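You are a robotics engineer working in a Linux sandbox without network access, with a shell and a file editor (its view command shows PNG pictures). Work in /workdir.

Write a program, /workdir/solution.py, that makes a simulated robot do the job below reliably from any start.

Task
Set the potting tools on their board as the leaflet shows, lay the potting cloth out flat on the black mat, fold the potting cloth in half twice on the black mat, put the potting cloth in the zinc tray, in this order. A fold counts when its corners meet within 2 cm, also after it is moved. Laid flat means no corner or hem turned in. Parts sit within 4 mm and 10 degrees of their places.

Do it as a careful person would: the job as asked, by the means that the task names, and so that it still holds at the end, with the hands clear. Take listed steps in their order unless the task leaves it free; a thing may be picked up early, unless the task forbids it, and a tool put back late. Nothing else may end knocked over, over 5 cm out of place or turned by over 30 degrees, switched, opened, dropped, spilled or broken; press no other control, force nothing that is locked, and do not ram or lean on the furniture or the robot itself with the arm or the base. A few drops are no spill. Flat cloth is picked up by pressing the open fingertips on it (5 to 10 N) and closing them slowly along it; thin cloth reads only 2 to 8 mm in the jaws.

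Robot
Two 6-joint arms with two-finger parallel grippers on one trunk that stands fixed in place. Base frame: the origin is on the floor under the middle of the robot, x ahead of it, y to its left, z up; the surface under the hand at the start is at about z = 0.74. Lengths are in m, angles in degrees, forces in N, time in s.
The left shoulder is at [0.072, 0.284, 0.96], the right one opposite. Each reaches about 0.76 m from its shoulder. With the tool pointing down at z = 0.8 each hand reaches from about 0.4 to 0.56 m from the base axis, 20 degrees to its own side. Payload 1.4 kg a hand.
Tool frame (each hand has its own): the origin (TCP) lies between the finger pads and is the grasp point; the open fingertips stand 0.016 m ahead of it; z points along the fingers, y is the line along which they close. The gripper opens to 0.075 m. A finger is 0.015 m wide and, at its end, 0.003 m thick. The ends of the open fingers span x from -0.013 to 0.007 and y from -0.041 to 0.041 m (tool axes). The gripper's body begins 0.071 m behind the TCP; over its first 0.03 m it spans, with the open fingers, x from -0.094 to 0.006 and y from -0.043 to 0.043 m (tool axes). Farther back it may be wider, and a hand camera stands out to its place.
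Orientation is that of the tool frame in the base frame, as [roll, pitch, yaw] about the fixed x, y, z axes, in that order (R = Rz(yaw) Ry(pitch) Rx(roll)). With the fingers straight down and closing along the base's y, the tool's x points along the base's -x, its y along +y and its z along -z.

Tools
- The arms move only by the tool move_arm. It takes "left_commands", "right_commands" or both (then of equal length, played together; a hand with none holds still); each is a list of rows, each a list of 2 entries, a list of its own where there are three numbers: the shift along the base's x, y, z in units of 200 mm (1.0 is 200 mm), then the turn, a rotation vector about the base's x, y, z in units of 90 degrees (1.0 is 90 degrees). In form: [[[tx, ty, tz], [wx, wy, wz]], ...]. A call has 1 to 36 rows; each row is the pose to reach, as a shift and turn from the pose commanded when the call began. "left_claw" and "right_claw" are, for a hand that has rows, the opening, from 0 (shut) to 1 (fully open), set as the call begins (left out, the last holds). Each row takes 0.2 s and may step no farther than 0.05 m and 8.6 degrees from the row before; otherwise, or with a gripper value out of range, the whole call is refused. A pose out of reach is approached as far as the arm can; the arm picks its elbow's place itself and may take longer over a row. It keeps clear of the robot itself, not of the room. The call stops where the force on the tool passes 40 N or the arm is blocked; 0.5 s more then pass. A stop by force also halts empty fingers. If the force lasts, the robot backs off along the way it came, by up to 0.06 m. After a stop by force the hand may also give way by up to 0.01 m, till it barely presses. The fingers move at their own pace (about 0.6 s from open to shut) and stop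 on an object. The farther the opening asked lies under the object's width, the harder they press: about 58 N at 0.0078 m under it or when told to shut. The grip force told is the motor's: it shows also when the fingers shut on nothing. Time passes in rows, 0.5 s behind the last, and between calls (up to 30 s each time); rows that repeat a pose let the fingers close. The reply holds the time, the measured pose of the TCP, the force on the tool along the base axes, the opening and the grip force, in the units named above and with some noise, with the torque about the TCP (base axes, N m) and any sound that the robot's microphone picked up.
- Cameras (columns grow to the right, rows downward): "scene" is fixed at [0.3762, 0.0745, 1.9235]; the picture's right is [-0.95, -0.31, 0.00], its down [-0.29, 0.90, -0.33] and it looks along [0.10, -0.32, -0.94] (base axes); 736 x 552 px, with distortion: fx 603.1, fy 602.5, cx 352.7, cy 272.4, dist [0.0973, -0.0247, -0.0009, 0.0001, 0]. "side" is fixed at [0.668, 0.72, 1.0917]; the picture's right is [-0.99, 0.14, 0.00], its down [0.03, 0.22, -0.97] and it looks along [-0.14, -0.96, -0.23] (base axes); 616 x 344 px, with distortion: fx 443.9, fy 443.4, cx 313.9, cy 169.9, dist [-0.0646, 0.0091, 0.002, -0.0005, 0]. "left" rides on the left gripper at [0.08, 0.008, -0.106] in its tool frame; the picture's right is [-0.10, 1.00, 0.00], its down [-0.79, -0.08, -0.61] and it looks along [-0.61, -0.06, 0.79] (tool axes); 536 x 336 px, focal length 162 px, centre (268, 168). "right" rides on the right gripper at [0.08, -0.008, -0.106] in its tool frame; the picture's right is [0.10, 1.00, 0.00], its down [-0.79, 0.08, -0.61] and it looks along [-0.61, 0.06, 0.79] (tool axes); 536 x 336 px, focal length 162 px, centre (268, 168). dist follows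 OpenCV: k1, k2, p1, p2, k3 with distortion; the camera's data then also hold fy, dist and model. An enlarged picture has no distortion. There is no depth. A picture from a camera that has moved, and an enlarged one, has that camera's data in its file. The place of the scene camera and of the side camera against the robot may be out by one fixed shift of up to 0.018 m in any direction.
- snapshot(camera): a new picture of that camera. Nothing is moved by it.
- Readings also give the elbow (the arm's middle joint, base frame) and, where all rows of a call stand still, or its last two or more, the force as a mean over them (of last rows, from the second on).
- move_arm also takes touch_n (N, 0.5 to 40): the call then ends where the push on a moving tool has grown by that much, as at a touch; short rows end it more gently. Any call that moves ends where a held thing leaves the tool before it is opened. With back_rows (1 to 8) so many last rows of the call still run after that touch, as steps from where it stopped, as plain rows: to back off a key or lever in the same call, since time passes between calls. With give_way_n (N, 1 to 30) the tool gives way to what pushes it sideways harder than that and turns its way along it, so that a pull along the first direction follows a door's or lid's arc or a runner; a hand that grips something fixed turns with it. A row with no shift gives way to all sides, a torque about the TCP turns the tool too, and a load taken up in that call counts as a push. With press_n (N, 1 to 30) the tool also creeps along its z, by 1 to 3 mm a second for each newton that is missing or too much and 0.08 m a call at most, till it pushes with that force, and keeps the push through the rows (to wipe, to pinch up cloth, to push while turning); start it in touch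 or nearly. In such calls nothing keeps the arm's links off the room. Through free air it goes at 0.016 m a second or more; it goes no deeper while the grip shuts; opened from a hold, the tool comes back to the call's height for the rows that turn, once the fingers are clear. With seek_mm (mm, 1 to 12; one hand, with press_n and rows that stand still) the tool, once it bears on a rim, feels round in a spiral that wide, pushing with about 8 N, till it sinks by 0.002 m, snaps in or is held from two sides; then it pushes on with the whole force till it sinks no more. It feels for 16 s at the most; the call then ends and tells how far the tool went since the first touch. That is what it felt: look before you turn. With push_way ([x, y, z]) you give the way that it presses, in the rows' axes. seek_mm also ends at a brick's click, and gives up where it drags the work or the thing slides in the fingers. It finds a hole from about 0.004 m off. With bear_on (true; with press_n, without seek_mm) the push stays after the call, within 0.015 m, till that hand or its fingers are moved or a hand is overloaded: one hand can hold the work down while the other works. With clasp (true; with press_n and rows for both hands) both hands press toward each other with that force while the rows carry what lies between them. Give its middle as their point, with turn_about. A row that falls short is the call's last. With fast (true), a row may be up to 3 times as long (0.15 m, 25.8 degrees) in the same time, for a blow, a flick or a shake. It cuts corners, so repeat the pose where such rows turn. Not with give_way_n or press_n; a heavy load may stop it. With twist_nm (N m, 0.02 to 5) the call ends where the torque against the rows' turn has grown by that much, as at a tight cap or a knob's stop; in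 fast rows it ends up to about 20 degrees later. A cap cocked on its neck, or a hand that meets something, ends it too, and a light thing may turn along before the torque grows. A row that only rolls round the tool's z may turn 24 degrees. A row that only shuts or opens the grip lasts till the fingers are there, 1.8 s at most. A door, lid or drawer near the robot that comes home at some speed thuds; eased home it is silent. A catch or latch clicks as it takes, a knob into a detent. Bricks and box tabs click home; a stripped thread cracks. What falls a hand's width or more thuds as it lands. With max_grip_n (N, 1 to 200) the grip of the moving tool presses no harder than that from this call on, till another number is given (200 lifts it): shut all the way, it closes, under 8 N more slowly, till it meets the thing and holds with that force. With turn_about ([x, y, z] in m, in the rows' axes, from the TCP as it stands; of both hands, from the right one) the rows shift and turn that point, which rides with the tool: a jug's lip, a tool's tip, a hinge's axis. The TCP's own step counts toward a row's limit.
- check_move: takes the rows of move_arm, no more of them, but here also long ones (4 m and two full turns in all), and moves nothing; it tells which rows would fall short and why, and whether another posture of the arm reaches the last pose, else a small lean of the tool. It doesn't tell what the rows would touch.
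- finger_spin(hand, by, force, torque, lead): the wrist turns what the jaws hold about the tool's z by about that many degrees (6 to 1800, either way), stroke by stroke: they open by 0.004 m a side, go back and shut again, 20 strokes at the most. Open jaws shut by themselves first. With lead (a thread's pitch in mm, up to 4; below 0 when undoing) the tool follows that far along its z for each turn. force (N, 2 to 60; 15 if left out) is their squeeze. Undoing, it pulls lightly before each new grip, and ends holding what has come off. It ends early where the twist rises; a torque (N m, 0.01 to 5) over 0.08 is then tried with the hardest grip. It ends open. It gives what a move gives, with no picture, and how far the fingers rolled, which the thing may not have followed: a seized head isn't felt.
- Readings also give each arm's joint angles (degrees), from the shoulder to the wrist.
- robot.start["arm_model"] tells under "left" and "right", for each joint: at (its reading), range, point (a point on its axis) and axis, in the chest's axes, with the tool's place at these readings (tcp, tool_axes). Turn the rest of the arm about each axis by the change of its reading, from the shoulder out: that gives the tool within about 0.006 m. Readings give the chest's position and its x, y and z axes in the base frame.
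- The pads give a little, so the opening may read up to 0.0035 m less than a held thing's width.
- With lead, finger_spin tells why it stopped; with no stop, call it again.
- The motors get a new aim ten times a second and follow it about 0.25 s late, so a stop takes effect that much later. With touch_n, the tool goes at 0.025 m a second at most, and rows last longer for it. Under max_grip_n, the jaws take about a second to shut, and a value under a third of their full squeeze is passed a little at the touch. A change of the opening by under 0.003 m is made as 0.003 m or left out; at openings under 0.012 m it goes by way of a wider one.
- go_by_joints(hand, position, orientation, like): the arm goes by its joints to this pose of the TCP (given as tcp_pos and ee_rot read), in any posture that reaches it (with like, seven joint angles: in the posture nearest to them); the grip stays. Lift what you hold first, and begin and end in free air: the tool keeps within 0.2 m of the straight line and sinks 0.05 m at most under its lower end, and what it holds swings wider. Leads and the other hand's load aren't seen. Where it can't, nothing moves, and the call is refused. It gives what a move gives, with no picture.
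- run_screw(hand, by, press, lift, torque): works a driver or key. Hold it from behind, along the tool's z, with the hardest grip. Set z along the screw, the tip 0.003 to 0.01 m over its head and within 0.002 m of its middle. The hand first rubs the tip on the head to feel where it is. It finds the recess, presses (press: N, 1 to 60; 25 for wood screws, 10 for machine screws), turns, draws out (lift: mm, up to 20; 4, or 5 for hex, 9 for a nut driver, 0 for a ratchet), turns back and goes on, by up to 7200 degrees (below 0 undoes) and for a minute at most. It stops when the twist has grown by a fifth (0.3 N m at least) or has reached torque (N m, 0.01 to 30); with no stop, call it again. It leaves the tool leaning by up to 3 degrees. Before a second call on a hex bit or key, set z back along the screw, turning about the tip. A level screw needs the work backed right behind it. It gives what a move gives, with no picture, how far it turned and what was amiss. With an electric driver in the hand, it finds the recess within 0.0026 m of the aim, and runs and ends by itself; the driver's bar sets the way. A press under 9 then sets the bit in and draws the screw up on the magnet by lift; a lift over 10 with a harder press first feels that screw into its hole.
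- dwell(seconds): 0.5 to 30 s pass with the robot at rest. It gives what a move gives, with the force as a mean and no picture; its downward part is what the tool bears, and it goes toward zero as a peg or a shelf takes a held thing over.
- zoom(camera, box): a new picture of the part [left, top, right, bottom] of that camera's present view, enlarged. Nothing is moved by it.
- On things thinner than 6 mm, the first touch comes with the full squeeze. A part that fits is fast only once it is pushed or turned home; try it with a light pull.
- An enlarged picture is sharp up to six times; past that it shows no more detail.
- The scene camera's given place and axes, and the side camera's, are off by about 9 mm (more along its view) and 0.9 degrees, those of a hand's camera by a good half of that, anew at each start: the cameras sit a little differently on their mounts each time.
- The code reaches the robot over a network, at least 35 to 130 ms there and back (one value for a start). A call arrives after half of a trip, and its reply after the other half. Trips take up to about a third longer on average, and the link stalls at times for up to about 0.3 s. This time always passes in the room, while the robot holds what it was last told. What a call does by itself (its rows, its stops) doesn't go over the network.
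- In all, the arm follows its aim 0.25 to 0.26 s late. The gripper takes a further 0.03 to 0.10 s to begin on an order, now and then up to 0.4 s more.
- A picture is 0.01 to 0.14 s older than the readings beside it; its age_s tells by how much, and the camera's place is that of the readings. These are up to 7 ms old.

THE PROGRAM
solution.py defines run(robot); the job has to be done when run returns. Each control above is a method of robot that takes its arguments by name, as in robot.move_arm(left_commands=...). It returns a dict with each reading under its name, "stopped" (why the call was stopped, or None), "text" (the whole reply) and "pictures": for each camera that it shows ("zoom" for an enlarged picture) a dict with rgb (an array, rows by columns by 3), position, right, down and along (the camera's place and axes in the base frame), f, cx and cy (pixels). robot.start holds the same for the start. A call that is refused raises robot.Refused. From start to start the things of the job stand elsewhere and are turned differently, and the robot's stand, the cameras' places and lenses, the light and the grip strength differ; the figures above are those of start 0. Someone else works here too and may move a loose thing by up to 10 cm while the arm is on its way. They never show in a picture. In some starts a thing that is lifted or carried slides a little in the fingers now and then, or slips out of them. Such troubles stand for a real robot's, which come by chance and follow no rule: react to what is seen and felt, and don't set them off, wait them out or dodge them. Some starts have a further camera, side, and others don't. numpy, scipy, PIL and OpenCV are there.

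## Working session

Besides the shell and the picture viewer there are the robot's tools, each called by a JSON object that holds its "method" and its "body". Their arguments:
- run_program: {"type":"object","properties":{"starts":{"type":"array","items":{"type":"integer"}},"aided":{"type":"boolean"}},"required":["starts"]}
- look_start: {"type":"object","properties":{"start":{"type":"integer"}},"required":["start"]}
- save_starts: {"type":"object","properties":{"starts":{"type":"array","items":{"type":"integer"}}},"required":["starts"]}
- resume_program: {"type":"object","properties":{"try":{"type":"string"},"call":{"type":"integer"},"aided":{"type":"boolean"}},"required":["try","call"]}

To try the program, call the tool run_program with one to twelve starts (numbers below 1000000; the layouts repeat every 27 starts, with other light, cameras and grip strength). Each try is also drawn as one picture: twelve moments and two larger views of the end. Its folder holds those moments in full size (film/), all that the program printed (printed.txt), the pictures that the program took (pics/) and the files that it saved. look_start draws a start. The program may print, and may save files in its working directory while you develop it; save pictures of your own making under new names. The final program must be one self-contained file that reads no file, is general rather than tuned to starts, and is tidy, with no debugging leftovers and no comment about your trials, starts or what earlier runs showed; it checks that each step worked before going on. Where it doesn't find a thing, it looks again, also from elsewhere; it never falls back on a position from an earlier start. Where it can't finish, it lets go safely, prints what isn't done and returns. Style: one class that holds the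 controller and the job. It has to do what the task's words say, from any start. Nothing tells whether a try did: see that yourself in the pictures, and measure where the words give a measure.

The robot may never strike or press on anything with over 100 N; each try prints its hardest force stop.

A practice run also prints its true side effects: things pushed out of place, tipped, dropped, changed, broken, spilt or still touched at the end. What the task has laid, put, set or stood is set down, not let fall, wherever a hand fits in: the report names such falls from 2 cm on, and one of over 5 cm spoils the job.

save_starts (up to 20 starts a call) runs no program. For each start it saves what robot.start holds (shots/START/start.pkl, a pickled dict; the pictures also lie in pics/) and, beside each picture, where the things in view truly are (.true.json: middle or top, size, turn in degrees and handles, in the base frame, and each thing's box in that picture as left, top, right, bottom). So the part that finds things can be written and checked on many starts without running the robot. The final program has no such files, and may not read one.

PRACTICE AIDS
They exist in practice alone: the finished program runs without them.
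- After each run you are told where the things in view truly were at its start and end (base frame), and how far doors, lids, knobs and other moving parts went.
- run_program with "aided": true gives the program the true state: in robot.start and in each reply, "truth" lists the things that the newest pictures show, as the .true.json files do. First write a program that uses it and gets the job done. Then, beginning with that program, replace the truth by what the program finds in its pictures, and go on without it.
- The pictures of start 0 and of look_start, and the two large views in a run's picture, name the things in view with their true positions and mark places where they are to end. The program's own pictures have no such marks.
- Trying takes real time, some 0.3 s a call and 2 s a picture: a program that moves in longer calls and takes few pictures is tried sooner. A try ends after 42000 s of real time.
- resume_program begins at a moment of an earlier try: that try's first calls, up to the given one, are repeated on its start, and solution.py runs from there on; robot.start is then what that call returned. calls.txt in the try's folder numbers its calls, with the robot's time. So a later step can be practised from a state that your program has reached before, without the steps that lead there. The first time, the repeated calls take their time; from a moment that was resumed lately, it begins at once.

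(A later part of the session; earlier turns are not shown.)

```bash
cd /workdir && sed -n 1,290p src/k_items.py
```

```text
    # ------------------------------------------------------------ finding the potting tools

    def floor_under(self, points):
        inside = [distance_to(solid(T, (*half, 1.0)), points) < 0 for T, half in ((self.board, BOARD_HALF), (self.tray, TRAY_HALF))]
        return np.select(inside, [BOARD_Z, TRAY_Z], MAT_Z - 0.001)

    def hidden_by_items(self, cam, board):
        mask = cam.covered.astype(np.uint8)
        for item in KIT:
            for part in item.parts if item.name in self.poses else ():
                paint_hull(mask, cam, apply(board @ item.seat if item.name in self.seated else self.poses[item.name], part.points))
        return cv2.dilate(mask, np.ones((5, 5), np.uint8))

    def fit_board(self, cam, board, spread=(1e-5, 1e-5, 0.03, 0.01, 0.01, 1e-5), reaches=(6, 3, 2), about=np.eye(4)):
        """Fits the board's pose to a picture; the spread is of its turn and shift about a place on it."""
        hidden = self.hidden_by_items(cam, board)

        def moved(v):
            return nudged(board @ about, v) @ inverse(about)

        fit = fit_outlines(lambda v: [(cam, moved(v), lambda: board_edges(cam, moved(v)), hidden)], spread, reaches, tolerance=1.3)
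        fit.pose = moved(fit.v)
        return fit

    def track_furniture(self, cam, ours=False):
        """Follows the board and the tray in a scene picture; where someone else has put them is their place from then on."""
        before, fit = {"board": self.board, "tray": self.tray}, self.fit_board(cam, self.board)
        if ours or fit.share < 0.75:
            board = find_board(cam, [colour for colour in TAGS if any(name.startswith(colour) for name in self.seated)])[0]
            fit = fit if board is None else max(fit, self.fit_board(cam, board), key=lambda f: f.good * f.share)
        log('   board share %.2f' % fit.share, np.round((fit.pose - self.board)[:2, 3] * 1e3, 1))  # DEV
        self.board = fit.pose
        self.poses.update({item.name: self.board @ item.seat for item in KIT if item.name in self.seated})
        self.tray = find_tray(cam, self.tray)[0]
        if norm(self.tray - before["tray"]) > 0.003: log('   tray moved', np.round((self.tray - before["tray"])[:2, 3] * 1e3, 1))  # DEV
        for name, T in before.items():
            shift = (getattr(self, name) - T)[:3, 3]
            self.homes[name] = shifted(self.homes.get(name, T), shift * (norm(shift) > 0.035 and not ours))
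        self.choose_parking()

    def map_ground(self, cam):
        """Maps how far each place round the mat lies from anything but bare mat or table, and boxes the heaped cloth."""
        grid = box_grid(self.mat[:2, 3], (0.6, 0.6), 0.01, MAT_Z)
        pixels = project(cam, grid).reshape(121, 121, 2)
        on_mat = (distance_to(solid(self.mat, (*MAT_HALF + 0.01, 1.0)), grid) < 0).reshape(121, 121)
        bare = np.maximum(sample(likeness(cam, "mat+zinc"), pixels) * on_mat, sample(likeness(cam, "table"), pixels)) > 0.4
        free = [distance_to(s, grid + 0.008 * UP) > 0.004 for parts in self.item_solids().values() for s in parts]
        free += [self.floor_under(grid) < MAT_Z, apply(inverse(self.table_frame()), grid)[:, 0] < 0.27]
        bare = ndimage.binary_closing(bare) & np.all(free, 0).reshape(121, 121)
        self.ground = NS(origin=grid[0, :2], room=ndimage.distance_transform_edt(bare) * 0.01)
        view, self.heap = self.look_at_cloth(), []
        if view is not None:
            middle, size, angle = cv2.minAreaRect(view.outline.astype(np.float32))
            self.heap = [solid(flat_pose(*middle, MAT_Z, math.radians(angle)), (*np.maximum(np.array(size) / 2 - inset, 0), height), 0.04)
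                         for inset, height in ((0.04, 0.04), (0.07, 0.075))]

    def search_area(self, middle, camera):
        """An enlarged picture round a place, without the look-alikes on leaflet and tags, and the places in it."""
        places = box_grid(middle, (0.2, 0.2), 0.004)
        places[:, 2] = self.floor_under(places)
        cam = self.zoom_on(camera, box_corners([*middle, TABLE_Z + 0.06], [0.21, 0.21, 0.06]))
        mask, leaflet = cam.covered.astype(np.uint8), self.furniture()["leaflet"][0]
        paint_hull(mask, cam, apply(leaflet.T, box_corners([0, 0, 0], leaflet.half * [0.3, 0.9, 0.8])))
        for y in TAGS.values():
            paint_hull(mask, cam, apply(self.board, box_corners([TAG_X, y, 0], [*TAG_HALF + 0.002, 0])))
        rim = np.min([distance_to(s, places) for s in self.furniture()["tray"]], 0)
        return cover(cam, mask), places[(np.abs(apply(inverse(self.table_frame()), places)[:, 0] - 0.1) < 0.35) & (rim > 0.013)]

    def locate(self, item, areas, camera="scene"):
        """Seeks an item where it last was, else all over the table; areas holds the pictures taken so far."""
        def area(middle):
            key = tuple(middle[:2].round(3))
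            areas[key] = areas.get(key) or self.search_area(middle[:2], camera)
            return areas[key]

        seen = item.name in self.poses and stands(self.poses[item.name])
        known = self.poses.pop(item.name, pose(self.first_seen.get("squeeze bottle", self.tray)[:3, :3], self.tray[:3, 3]))
        first = {TRAY_Z: self.tray, BOARD_Z: self.board}.get(float(self.floor_under(known[:3, 3])), known)[:3, 3]
        best = seek_item(area(first)[0], item, box_grid(known[:2, 3], (0.008, 0.008), 0.004, known[2, 3] - item.rest), known) if seen else None
        if best and (best.quality < .6 or norm((best.pose - known)[:3, 3]) > .004): log('   stay', item.name, '%.2f' % best.quality, np.round((best.pose - known)[:3, 3] * 1e3), round(math.degrees(wrap(heading(best.pose[:, 0]) - heading(known[:, 0])))), dev_miss(self, item, best.pose))  # DEV
        if best is None or best.quality < (0.3 + 0.2 * item.upright if item.name in self.seated else 1.0 if item.name in self.handled else 0.47):
            tiles = apply(self.table_frame(), box_grid((0.1, 0), (0.15, 0.72), 0.33))
            pixels, size = self.pixels_of(camera, tiles)
            tiles = tiles[(np.abs(pixels / size - 0.5) < 0.65).all(1)]
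            taken = [s for name, parts in self.item_solids().items() for s in parts if name in areas["found"] | self.seated]
            taken += [solid(P, (0, 0, 1), 0.02) for name, P in self.decoys if name == item.name]
            for middle in [first, *sorted(tiles, key=lambda p: norm(p - known[:3, 3]))]:
                cam, places = area(middle)
                places = places[np.min([distance_to(s, places) for s in taken] + [np.ones(len(places))], 0) > 0.006]
                best = better(best, seek_item(cam, item, places, known))
                if item.upright and item.name in self.handled:
                    best = better(best, seek_item(cam, item, places, known, toppled=True))
                log('   seek', item.name, best and '%.2f %s' % (best.quality, stands(best.pose)), dev_miss(self, item, best and best.pose)); dev_area(self, cam, item, places, best)  # DEV
                if best and best.quality > 0.56:
                    break
            if best is None or best.quality < 0.42:
                self.decoys = [d for d in self.decoys if d[0] != item.name]
                return
        if item.upright and stands(best.pose) and item.name in self.first_seen:
            best.pose = flat_pose(*best.pose[:3, 3], heading(known[:, 0]))
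        self.poses[item.name] = best.pose
        self.first_seen.setdefault(item.name, best.pose)
        areas["found"].add(item.name)

    def look_around(self, item):
        """Seeks an item that the scene camera does not show with the cameras of the hands."""
        for hand in self.lookouts():
            self.locate(item, {"found": set(self.poses)}, hand)
            if item.name in self.poses:
                break
        self.park()

    def review(self, items=KIT):
        """Looks over the whole table: board, tray, free ground, and which items are in their seats."""
        self.park()
        cam = self.picture("scene")
        self.track_furniture(cam)
        areas = {"found": set()}
        for item in sorted(items, key=lambda item: {"grey": 0, "pale": 2}.get(item.parts[0].colour, 1)):
            if item.name not in self.poses or shown(cam, apply(self.poses[item.name], item.parts[0].points)) > 0.7:
                self.locate(item, areas)
            shift, twist = pose_change(self.board @ item.seat, self.poses.get(item.name, self.tray))
            if norm(shift) < (0.01 if item.name in self.seated else 0.003) and norm(twist) < 0.14 and item.name not in self.rolls:
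                self.seated.add(item.name)
                self.poses[item.name] = self.board @ item.seat
            else:
                self.seated.discard(item.name)
        self.map_ground(cam)

    def look_at_item(self, hand, item, P):
        """An item's pose as a hand's camera sees it near where it is expected, or None; and the picture."""
        for reach, least in ((0.005, 0.34), (0.014, 0.24)):
            cam = self.zoom_on(hand, apply(P, item.bulk)[:, None] + box_corners([0, 0, 0], 3 * reach + 0.003))
            fit = spot_item(cam, item, P, [0.004, 0.004, 0.002 if item.upright and stands(P) else 9 * reach, reach, reach, 0.002])
            log('   look', hand, '%.2f %.2f' % (fit.quality, fit.share), np.round((fit.pose - P)[:3, 3] * 1e3, 1), dev_miss(self, item, fit.pose)); dev_pic(self, 'look', cam, item, fit.pose)  # DEV
            if fit.quality > (0.45 if item.parts[0].colour == "pale" else least):
                return nudged(P, fit.v * [0, 0, 1, 1, 1, 1]), cam
        return None, cam

    def check_roll(self, hand, item, P, cam):
        """Notes by how many eighths the tool in a picture lies rolled over; in doubt the hand looks from both sides as well."""
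        if item.upright or not item.blade.parts or item.name not in self.handled:
            return self.rolls.pop(item.name, None)
        scores, here = roll_scores(cam, item, P), self.where(hand)
        if self.rolls.pop(item.name, None) is not None or scores[1:7].max() > 0.97 * scores[0]:
            views = np.array([P @ rolled(angle) @ inverse(P) @ here for angle in (0.55, -0.55)])
            for T in views[self.pose_quality(hand, views, item.opening)[1] > 0.01]:
                self.follow({hand: [T]}, 0.03, still=3)
                seen, cam = self.look_at_item(hand, item, P)
                scores += 0.0 if seen is None else roll_scores(cam, item, seen)
                self.follow({hand: [here]}, 0.03, still=0)
            if scores.max() > 1.18 * scores[0]:
                self.rolls[item.name] = item.eighths[scores.argmax()]
            log('   roll', self.rolls.get(item.name), np.round(scores * 100), dev_miss(self, item, P))  # DEV
        return None

    def look_in_hand(self, hand, item, grasp):
        """The tool's pose in the frame of the item that it holds, which may have slid in the fingers."""
        T = self.where(hand)
        P, closing = T @ inverse(grasp), unit(T[:3, 1] * [1, 1, 0])
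        cam = develop(self.zoom_on(hand, apply(P, item.bulk)[:, None] + box_corners([0, 0, 0], 0.014)), self.gains[hand])
        axes = np.array([np.cross(closing, UP), closing, UP]).T
        near, far = (spot_item(cam, squashed(item, grasp[:3, 1], self.gap(hand)), P, [0.005, tilt, 0.008, slide, 0.0007, drop], axes)
                     for tilt, slide, drop in ((0.07, 0.003, 0.005), (0.25, 0.009, 0.009)))
        fit = far if far.quality > near.quality + 0.08 else near
        if fit is far: log('   wider %.2f %.2f' % (near.quality, far.quality))  # DEV
        log('   in hand %.2f %.2f' % (fit.quality, fit.share), np.round(pose_change(P, fit.pose) @ axes * [[1e3], [57.3]], 1).tolist(), dev_miss(self, item, fit.pose)); dev_pic(self, 'held', cam, item, fit.pose)  # DEV
        self.poses[item.name] = fit.pose if fit.quality > 0.36 else P
        return inverse(self.poses[item.name]) @ T

    def look_at_seat(self, hand, item):
        """The pose of an item's seat as a hand's camera sees it, or None if the board is not where it was."""
        cam = self.picture(hand)
        fit = self.fit_board(cam, self.board, [0.008, 0.008, 0.015, 0.005, 0.005, 0.003], (10, 6, 3, 2), item.seat)
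        log('   seat %.2f %d' % (fit.share, fit.good), np.round(fit.v * np.repeat([57.3, 1e3], 3), 1), 'sd', np.round(np.sqrt(np.diag(fit.covariance))[3:] * 1e3, 1)); dev_pic(self, 'board', cam, item, fit.pose)  # DEV
        return fit.pose @ item.seat if fit.share > 0.45 else None

    def check_seat(self, hand, item, least):
        """Counts an item as seated if a hand's camera shows it in its seat at least this clearly."""
        seat = self.look_at_seat(hand, item)
        if seat is None:
            return
        cam = self.zoom_on(hand, apply(seat, item.bulk)[:, None] + box_corners([0, 0, 0], 0.015))
        fit = spot_item(cam, item, seat, [0.02, 0.02, 0.002 if item.upright else 0.03, 0.004, 0.004, 0.0015])
        miss = pose_change(seat, fit.pose)
        log('   sits %.2f %.2f' % (fit.quality, fit.share), np.round(miss @ seat[:3, :3] * [[1e3], [57.3]], 1).tolist(), dev_seat(self, item)); dev_pic(self, 'sits', cam, item, fit.pose)  # DEV
        if item.upright and fit.quality > least:
            self.handled.discard(item.name)
        if fit.quality < least or norm(miss[0, :2]) > (0.0048 if item.upright else 0.0038) or miss[0, 2] > 0.004 or norm(miss[1]) > 0.12:
            return
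        self.check_roll(hand, item, fit.pose, cam)
        if item.name not in self.rolls:
            self.seated.add(item.name)

    # ------------------------------------------------------------ planning a tool's way

    def eased(self, hand, T, most=0.42):
        """Tool poses that lean outward, about the TCP, as little as brings them well within reach."""
        out = T[:, :3, 3] - SHOULDER[hand]
        axes = np.cross(out, UP) / np.linalg.norm(out[:, :2], axis=1, keepdims=True)
        options = np.tile(T, (5, 1, 1, 1))
        for option, lean in zip(options, np.linspace(0, most, 5)):
            option[:, :3, :3] = Rotation.from_rotvec(lean * axes).as_matrix() @ T[:, :3, :3]
        ease = np.minimum(self.angles_for(hand, options)[1], 0.2) - 0.02 * np.arange(5)[:, None]
        return options[ease.argmax(0), np.arange(len(T))]

    def hover_over(self, hand, T):
        """Where a hand waits before it goes down to tool poses."""
        return self.eased(hand, (pose(p=0.05 * UP) @ T @ STAND_OFF).reshape(-1, 4, 4)).reshape(T.shape)

    def access_cost(self, hand, item, places, grasps):
        """What it costs a hand to come to an item and to leave it, for item poses that stand on one level."""
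        T, floor = places @ grasps, self.floor_under(places[0, :3, 3])
        lifted = self.eased(hand, pose(p=0.04 * UP) @ T, item.sway)
        stations = np.concatenate([T, T @ blend(np.eye(4), STAND_OFF, 0.5), T @ STAND_OFF, self.hover_over(hand, T), lifted])
        slack, room = self.pose_quality(hand, stations, item.opening, (item.name, "table", OTHER[hand], "board" * int(floor == BOARD_Z)))
        slack, room = slack.reshape(5, -1).min(0), room.reshape(5, -1).min(0)
        room = np.minimum(room, lowest(T, item.opening, 0.025) - floor - 0.004)
        reach = np.linalg.norm(T[:, :2, 3] - SHOULDER[hand][:2], axis=1)
        return ((1.5 if item.upright else 5) * (1 + T[:, 2, 2]) + 4 * np.maximum(reach - 0.5, 0) + 5 * np.maximum(0.25 - slack, 0)
                + 100 * np.maximum(0.02 - room, 0) + 50 * ((slack < 0.03) | (room < 0.001)))

    def best_places(self, hand, item, places, costs, grasps):
        """For each grasp, the least cost of access to one of an item's poses, with that pose's own cost; and that pose."""
        cost = self.access_cost(hand, item, np.repeat(places, len(grasps), 0), np.tile(grasps, (len(places), 1, 1)))
        cost = cost.reshape(-1, len(grasps)) + costs[:, None]
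        return cost.min(0), places[cost.argmin(0)]

    def best_tilts(self, hand, item, P, grasps, dislike=12):
        """For each grasp, the cost of access to an item's pose, and that pose rolled as suits the hand best."""
        return self.best_places(hand, item, P @ item.tilts, dislike * item.tilts[:, 2, 1] ** 2, grasps)

    def plan_lift(self, hand, item, A, B, grasp):
        """Tool poses that swing an item from over one pose to over another, round or over what stands between; and their cost."""
        out = np.array([A, B])[:, :2, 3] - SHOULDER[hand][:2]
        bearing, radius = np.arctan2(out[:, 1], out[:, 0]), np.linalg.norm(out, axis=1)
        spin = np.diff(bearing + wrap(np.array([heading((P @ grasp)[:, 1]) for P in (A, B)]) - math.pi / 2 - bearing))[0]
        s = np.pad(np.linspace(0, 1, 2 + int(max(norm(out[1] - out[0]) / 0.035, abs(spin) / 0.2))), 3, "edge")
        turns = np.array([pose(turn(spin * x * UP)) @ blend(A, pose(turn(-spin * UP)) @ B, x) for x in s])

        def tools(steps, detours):
            P, at = turns[steps], np.interp(s[steps], (0, 1), bearing)
            xy = SHOULDER[hand][:2] + ((np.interp(s[steps], (0, 1), radius) + detours[:, 0]) * [np.cos(at), np.sin(at)]).T
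            P[:, :3, 3] = lift_to(xy, LIFT_Z + item.rest + detours[:, 1])
            return self.eased(hand, P @ grasp, item.sway), np.linalg.norm(xy[:, None] - SHOULDER[hand][:2] - out, axis=2).min(1)

        for detours in (DETOURS[:1], DETOURS):
            T, from_end = tools(np.repeat(np.arange(len(s)), len(detours)), np.tile(detours, (len(s), 1)))
            slack, room = self.pose_quality(hand, T, item.width, (item.name, OTHER[hand]), balls_at(apply(inverse(grasp), item.bulk), 0.002))
            wanted = np.minimum(0.004 + 0.3 * from_end, 0.018)
            costs = (np.maximum(0.15 - slack, 0) + 60 * np.maximum(wanted - room, 0) + 50 * (room < 0.4 * wanted)).reshape(len(s), -1)
            if costs.sum() < 0.1:
                break
        route, cost = cheapest_route(costs + np.maximum(detours[:, 1], -30 * detours[:, 1]), detours)
        chosen = ndimage.gaussian_filter1d(detours[route], 0.6, axis=0)
        chosen[[0, -1]] = detours[route][[0, -1]]
        moves = np.r_[True, (np.abs(np.diff(np.column_stack([s, chosen]), axis=0)) > 1e-3).any(1)]
        return list(tools(np.nonzero(moves)[0], chosen[moves])[0]), cost

    def relay_places(self, item, tip):
        """Poses at which an item, so tipped, can be set down on free ground, and their costs."""
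        spots = lift_to(self.ground.origin + 0.01 * np.argwhere(self.ground.room[::3, ::3] > 0.035) * 3, MAT_Z + item.rest)
        spots = spots[np.max([np.linalg.norm(spots - SHOULDER[h], axis=1) for h in HANDS], 0) < 0.72]
        S = level_poses(spots, np.radians(np.arange(0, 360, 20)))
        room = map_value(self.ground, self.ground.room, placed(S @ tip, item.bulk[::3])).min(1, initial=1)
        return S[room > 0.015], 25 * np.maximum(0.06 - room[room > 0.015], 0)

    def easiest_grasps(self, hand, S, grasps, ends, costs):
        """For each of the poses, which grasp looks easiest between there and its end pose, and a rough cost of that."""
        best = np.argsort(costs)[:14]
        T = S[:, None] @ grasps[best]
        q, slack = self.angles_for(hand, T)
        slack = np.minimum(slack, self.angles_for(hand, pose(p=0.08 * UP) @ T)[1])
        swing = np.abs(q - self.angles_for(hand, ends[best] @ grasps[best])[0]) @ [0.5, 0.3, 0.3, 0.1, 0.3, 0.15]
        cost = costs[best] + swing + 5 * np.maximum(0.25 - slack, 0) + 50 * (slack < 0.03)
        return best[cost.argmin(1)], cost.min(1)

    def plan_move(self, item, holder=None, grasp=None, relay_cost=2.0, turning=False):
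        """The best next move of an item: into its seat, or to a place from where it can be brought there; or None.

        An item that has toppled or rolled over is set down so turned that it comes to rest nearer to the right way up;
        where no hand can raise it as it lies, it is first only turned."""
        P, seat, roll = self.poses[item.name], self.board @ item.seat, np.sign(self.rolls.get(item.name, 0))
        righting = shifted(rolled(-0.66 * roll), 0.002 * UP) if roll else np.eye(4) if stands(P) else NEARLY_RAISED
        righting = pose(TOPPLED, (item.width / 2 - item.rest) * UP) if turning else righting
        grasps = grasp[None] if holder else item.grasps if stands(P) else item.turning if turning else item.raising
        takes = {h: self.best_tilts(h, item, P, grasps) for h in HANDS} if holder is None else {holder: (np.zeros(1), P[None])}
        S, ground = self.relay_places(item, righting)
        usual = next(other for other in KIT if other.name == item.name)
```

```bash
cd /workdir && sed -n 290,525p src/k_items.py
```

```text
        usual = next(other for other in KIT if other.name == item.name)
        tipped, onward = S @ righting, usual.grasps
        gives = {h: self.best_tilts(h, usual, seat, onward, 90) for h in HANDS}
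        if turning and len(S):
            gives = {h: self.best_places(h, item, S[::5] @ NEARLY_RAISED, ground[::5], item.raising) for h in HANDS}
            S, onward = tipped, item.raising
        moves = []

        def least():
            return min([m.cost for m in moves] + [50])

        def consider(hand, k, target, cost, final):
            if cost < least():
                way, more = self.plan_lift(hand, item, takes[hand][1][k], target, grasps[k])
                moves.append(NS(hand=hand, grasp=grasps[k], start=takes[hand][1][k], target=target, way=way, final=final, cost=cost + more))

        for hand, (cost, _) in takes.items() if stands(P) and not roll and item is usual else ():
            more, ends = gives[hand] if holder is None else self.best_tilts(hand, item, seat, grasps, 90)
            for k in np.argsort(cost + more)[:8]:
                consider(hand, k, ends[k], (cost + more)[k], True)
        for first, second in [(a, b) for a in takes for b in HANDS if len(S) and takes[a][0].min() + gives[b][0].min() + relay_cost < least()]:
            i, a = self.easiest_grasps(first, tipped, grasps, *takes[first][::-1])
            k, b = self.easiest_grasps(second, S, onward, *gives[second][::-1])
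            order = np.argsort(a + b + ground)
            order = order[np.sort(np.unique(S[order, :2, 3].round(3), axis=0, return_index=True)[1])][:60]
            cost = (relay_cost + ground[order] + takes[first][0][i[order]] + gives[second][0][k[order]]
                    + self.access_cost(first, item, tipped[order], grasps[i[order]]) + self.access_cost(second, usual, S[order], onward[k[order]]))
            for c, n in sorted(zip(cost, order))[:6]:
                if c < least():
                    consider(first, i[n], tipped[n], c + self.plan_lift(second, item, S[n], gives[second][1][k[n]], onward[k[n]])[1], False)
        if least() >= 50 and not (stands(P) or turning):
            return self.plan_move(item, holder, grasp, relay_cost, True)
        return min((m for m in moves if m.cost < 50), key=lambda m: m.cost, default=None)

    # ------------------------------------------------------------ moving a tool

    def holds(self, hand, item):
        return max(item.width - 0.011, 0.001) < self.gap(hand) < item.width + 0.005

    def lose_item(self, hand, item, T):
        """Opens the hand and draws it back from a tool pose; how the item lies is no longer known."""
        P = self.poses[item.name]
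        self.poses[item.name] = flat_pose(*P[:2, 3], float(self.floor_under(P[:3, 3])) + item.rest, heading(P[:, 0]))
        if not item.upright:
            self.rolls[item.name] = 0
        self.work_jaws([hand], item.opening)
        self.follow({hand: [T @ STAND_OFF, self.hover_over(hand, T)]}, 0.03, still=0)

    def feel_floor(self, hand, item, T):
        """Touches the ground beside a flat item; gives the tool pose put right in height, or None if a finger stands on something."""
        P = self.poses[item.name]
        clear = item.rest - item.depth if self.floor_under(P[:3, 3]) < P[2, 3] - 0.006 else 0.0005
        for depth in (clear + 0.007, clear + 0.014):
            self.follow({hand: [shifted(T, -depth * UP)]}, 0.006, free=False)
            sunk = T[2, 3] - self.where(hand)[2, 3]
            if sunk < depth - 0.003:
                break
        log('   floor %.1f of %.1f' % (sunk * 1e3, depth * 1e3), self.reading[hand + '_ft_force'])  # DEV
        return shifted(T, (clear - sunk) * UP) if sunk > clear - 0.008 else None

    def approach_item(self, item, move):
        """Looks at an item from close by; gives the tool pose that grips it, or None."""
        hand, tilt = move.hand, inverse(self.poses[item.name]) @ move.start
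        T = move.start @ move.grasp
        self.travel(hand, self.hover_over(hand, T), item.opening, still=0)
        for count in range(3):
            self.follow({hand: [T @ STAND_OFF]}, 0.03, still=3)
            P, cam = self.look_at_item(hand, item, self.poses[item.name])
            if P is None:
                self.decoys.append((item.name, self.poses.pop(item.name)))
                break
            change, self.poses[item.name] = pose_change(self.poses[item.name], P), P
            steady = norm(change[0]) < 0.012 and norm(change[1]) < 0.1
            if not steady and self.access_cost(hand, item, (P @ tilt)[None], move.grasp[None])[0] > 50:
                break
            T = P @ tilt @ move.grasp
            if steady or count == 2:
                self.check_roll(hand, item, P, cam)
                return T
        self.follow({hand: [self.hover_over(hand, T)]}, 0.03, still=0)
        return None

    def straddle(self, hand, item, goal):
        """Brings the open fingers to rest on either side of an item, rather too deep than too high; tells whether they got there."""
        if self.follow({hand: [goal]}, 0.01):
            return False
        self.settle(hand, goal, 0.002 if item.upright else 0.0012, 2)
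        for depth in (0.001, 0.004):
            if not item.upright and self.where(hand)[2, 3] > goal[2, 3] + 0.002:
                log('   too high', np.round(pose_change(goal, self.where(hand))[0] * 1e3, 1), np.round(self.band[hand] / FRICTION_BAND, 1).tolist())  # DEV
                self.follow({hand: [shifted(goal, -depth * UP)]}, 0.003, free=False)
        return norm(pose_change(goal, self.where(hand))[0]) < (0.017 if item.upright else 0.025)

    def pick_item(self, item, move):
        """Grips an item; gives the tool's pose in the item's frame, or None."""
        hand, T = move.hand, self.approach_item(item, move)
        if T is None:
            return None
        self.handled.add(item.name)
        self.delivered.discard(item.name)
        near = T @ pose(p=-(0.035 if item.upright else 0.02) * UP)
        stopped = self.follow({hand: [near]}, 0.02)
        self.settle(hand, near, 0.0015, 2)
        goal = None if stopped else T if item.upright else self.feel_floor(hand, item, T)
        if goal is not None and self.straddle(hand, item, goal):
            reached = self.where(hand)
            self.work_jaws([hand], 0, 2, max_grip_n=item.force)
            log('   grip', hand, self.gap(hand), np.round(pose_change(goal, reached) @ T[:3, :3] * [[1e3], [57.3]], 1).tolist())  # DEV
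            if self.holds(hand, item):
                return move.grasp @ pose(p=(inverse(goal) @ reached)[:3, 3] * [1, 0, 1])
        self.lose_item(hand, item, T)
        return None

    def lower_item(self, hand, item, T):
        """Lowers the held item until it rests; tells whether it came down as far as this tool pose."""
        above = shifted(T, (0.018 if item.upright else 0.012) * UP)
        self.follow({hand: [above]}, 0.015)
        if self.holds(hand, item):
            self.settle(hand, above, 0.0012, 5)
        if self.holds(hand, item):
            self.follow({hand: [shifted(T, -0.005 * UP)]}, 0.007, free=False, still=2)
        log('   down', np.round(pose_change(T, self.where(hand)) * [[1e3], [57.3]], 1).tolist(), self.reading[hand + '_ft_force'])  # DEV
        left = self.where(hand)[:3, 3] - T[:3, 3]
        if item.upright:
            return left[2] + 0.5 * max(norm(left[:2]) - 0.002, 0) < 0.0055
        return left[2] < 0.007 and norm(left[:2]) < (0.004 if left[2] < 0.0025 else 0.0025)

    def deliver(self, item, move, grasp):
        """Carries the held item where the move takes it and sets it down; gives the move made, or None if the item is lost on the way."""
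        hand, ways = move.hand, [(move.way[:1], 0.015, 1), (move.way[1:], 0.04, 4)]
        for attempt in range(9):
            for way, step, still in ways:
                if self.holds(hand, item):
                    self.follow({hand: way}, step, still=still)
            if not self.holds(hand, item):
                break
            grasp, target = self.look_in_hand(hand, item, grasp), move.target
            seat = self.look_at_seat(hand, item) if move.final else self.board @ item.seat
            if seat is not None or attempt == 8:
                target = target if seat is None else seat @ inverse(self.board @ item.seat) @ target
                if (self.lower_item(hand, item, target @ grasp) or not move.final or attempt == 8) and self.holds(hand, item):
                    self.release(hand, item, target, target @ grasp, move.final)
                    return move
            ways = [([shifted(target @ grasp, 0.025 * UP)], 0.015, 3)]
            if seat is None or attempt % 3 == 2:
                self.poses[item.name] = self.where(hand) @ inverse(grasp)
                self.track_furniture(self.picture("scene"))
                move = self.plan_move(item, hand, grasp) or NS(**{**vars(move), "way": move.way[-1:]})
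                ways.append((move.way, 0.03, 4))
        log('   LOST', self.gap(hand))  # DEV
        self.poses[item.name] = self.where(hand) @ inverse(grasp)
        self.lose_item(hand, item, self.where(hand))
        return None

    def release(self, hand, item, target, T, final):
        """Lets the item slide home between the loosened fingers, then opens them and draws them back."""
        if self.rolls.get(item.name):
            T = shifted(T, 0.009 * UP - 0.008 * np.sign(T[2, 1]) * unit(T[:3, 1] * [1, 1, 0]))
            self.follow({hand: [T]}, 0.005, claws={hand: 0.045}, free=False)
        else:
            for gap in (item.width + 0.001, item.opening)[item.upright:]:
                self.work_jaws([hand], gap)
        self.poses[item.name] = flat_pose(*target[:3, 3], heading(target[:, 0])) if stands(target) else target
        self.follow({hand: [T @ pose(p=-0.02 * UP)]}, 0.01, still=0)
        self.follow({hand: [T @ STAND_OFF]}, 0.025, still=3 * final)
        if final:
            self.delivered.add(item.name)
            self.check_seat(hand, item, 0.55 if item.parts[0].colour == "tan" else 0.36)
        elif item.name in self.rolls:
            self.rolls[item.name] = 0
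        self.follow({hand: [self.hover_over(hand, T)]}, 0.03, still=0)

    def inspect_seat(self, item):
        """Looks from close by whether an item that the scene camera does not show in its seat is there."""
        seat, elsewhere = self.board @ item.seat, self.poses.pop(item.name, None)
        options = {h: self.best_tilts(h, item, seat, item.grasps, 90) for h in HANDS}
        hand = min(HANDS, key=lambda h: options[h][0].min())
        T, self.poses[item.name] = (options[hand][1] @ item.grasps)[options[hand][0].argmin()], seat
        self.travel(hand, self.hover_over(hand, T), item.opening, still=0)
        self.follow({hand: [T @ STAND_OFF]}, 0.03, still=3)
        self.check_seat(hand, item, 0.36 if elsewhere is None else 0.55)
        self.follow({hand: [self.hover_over(hand, T)]}, 0.03, still=0)
        log('   INSPECTED', item.name, item.name in self.seated)  # DEV
        if item.name in self.seated:
            self.inspected.add(item.name)
        elif elsewhere is None:
            del self.poses[item.name]
        else:
            self.poses[item.name] = elsewhere

    def choose_hold(self, item, relay_cost):
        """An item as it is held for its next move, and that move or None."""
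        for held in [item] + [NS(**{**vars(item), **hold}) for hold in item.other_holds]:
            move = self.plan_move(held, relay_cost=relay_cost)
            if move:
                return held, move
        return item, None

    def bring_item(self, item, tried):
        """Brings an item into its seat, by way of places on the table where no one grasp serves from end to end."""
        for relays in range(6 * (item.name in self.poses)):
            held, move = self.choose_hold(item, 2.0 + 2 * relays)
            log('MOVE', item.name, move and dev_move(move), 't %.0f' % self.reading['clock'], '' if held is item else held.grasps[3][0, 3])  # DEV
            if move is None:
                if tried:
                    self.draw_near(item)
                break
            self.park([OTHER[move.hand]])
            roll, grasp = self.rolls.get(item.name), self.pick_item(held, move)
            if grasp is not None and (roll or item.name in self.rolls):
                self.poses[item.name] = self.where(move.hand) @ inverse(grasp)
                move = self.plan_move(held, move.hand, grasp) or move
            move = None if grasp is None else self.deliver(held, move, grasp)
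            if move is None or move.final or not stands(move.start):
                break
        log('=====', item.name, item.name in self.seated, dev_seat(self, item))  # DEV

    def at_seat(self, item):
        return item.name in self.poses and norm((self.poses[item.name] - self.board @ item.seat)[:3, 3]) < 0.01

    def set_tools(self):
        """Seats the items in the order of the leaflet's steps; tells whether the last look finds all of them at their seats."""
        tries = {item.name: 0 for item in KIT}
        while True:
            self.review([item for item in KIT if tries[item.name] < 7 and item.name not in self.inspected])
            waiting = [item for item in KIT if item.name not in self.seated and tries[item.name] < 7]
            if not waiting:
                return all(map(self.at_seat, KIT))
            item = min(waiting, key=lambda item: (item.step + 2 * max(tries[item.name] - 4, 0), tries[item.name]))
            tries[item.name] += 1
            if item.name in self.delivered and not self.at_seat(item):
                self.inspect_seat(item)
            if item.name not in self.poses and tries[item.name] % 3 == 0:
                self.look_around(item)
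            if item.name not in self.seated:
                self.bring_item(item, tries[item.name] > 1)
```

```bash
cd /workdir && timeout 550 python t115.py "[3]" "[0]" 2>&1 | tail -12 | cut -c1-200; ./fin.sh tmp/final.py; ./mk.sh clib ilib plib p1; python -c "import ast;ast.parse(open('solution.py').read())"
```

```text
3 0 [[10. 39.]]  intr 15 OK ai:L1 sq:L1 tw:r3 L1 po:r3 L1 wh:r7 L4 pu:r5 L2 bl:L4 ye:r6 L2 re:r5 L2 15s
unknown self: set() unused methods: {'__init__', 'perform'}
unused globals {'side', 'run', 'nominal_mount'}
```

```bash
cd /workdir && ls runs | grep -E "^0(7[5-9]|8)" | python -c "
import sys,collections
d=collections.defaultdict(list)
for l in sys.stdin:
    r,s=l.strip().split('_start')[:2]
    try: d[int(s)%27].append(r)
    except: pass
for k in range(27): print(k,d[k])"; df -h /workdir | tail -1
```

```text
0 ['078', '087', '088', '089', '089']
1 ['078', '088']
2 ['088']
3 ['078', '088']
4 ['086', '087', '088', '089']
5 ['078', '088']
6 ['085', '086', '087', '089', '089']
7 ['088']
8 ['086', '087', '089', '089']
9 ['085', '088']
10 ['088']
11 ['088']
12 ['085', '088']
13 ['087']
14 ['086', '088']
15 ['089']
16 []
17 ['075', '076', '077', '079', '080', '081', '082', '083', '087', '089']
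18 []
19 ['087']
20 ['089']
21 []
22 ['089']
23 []
24 []
25 ['085', '087', '089']
26 []
/dev/vda        252G   21G   61G  26% /
```

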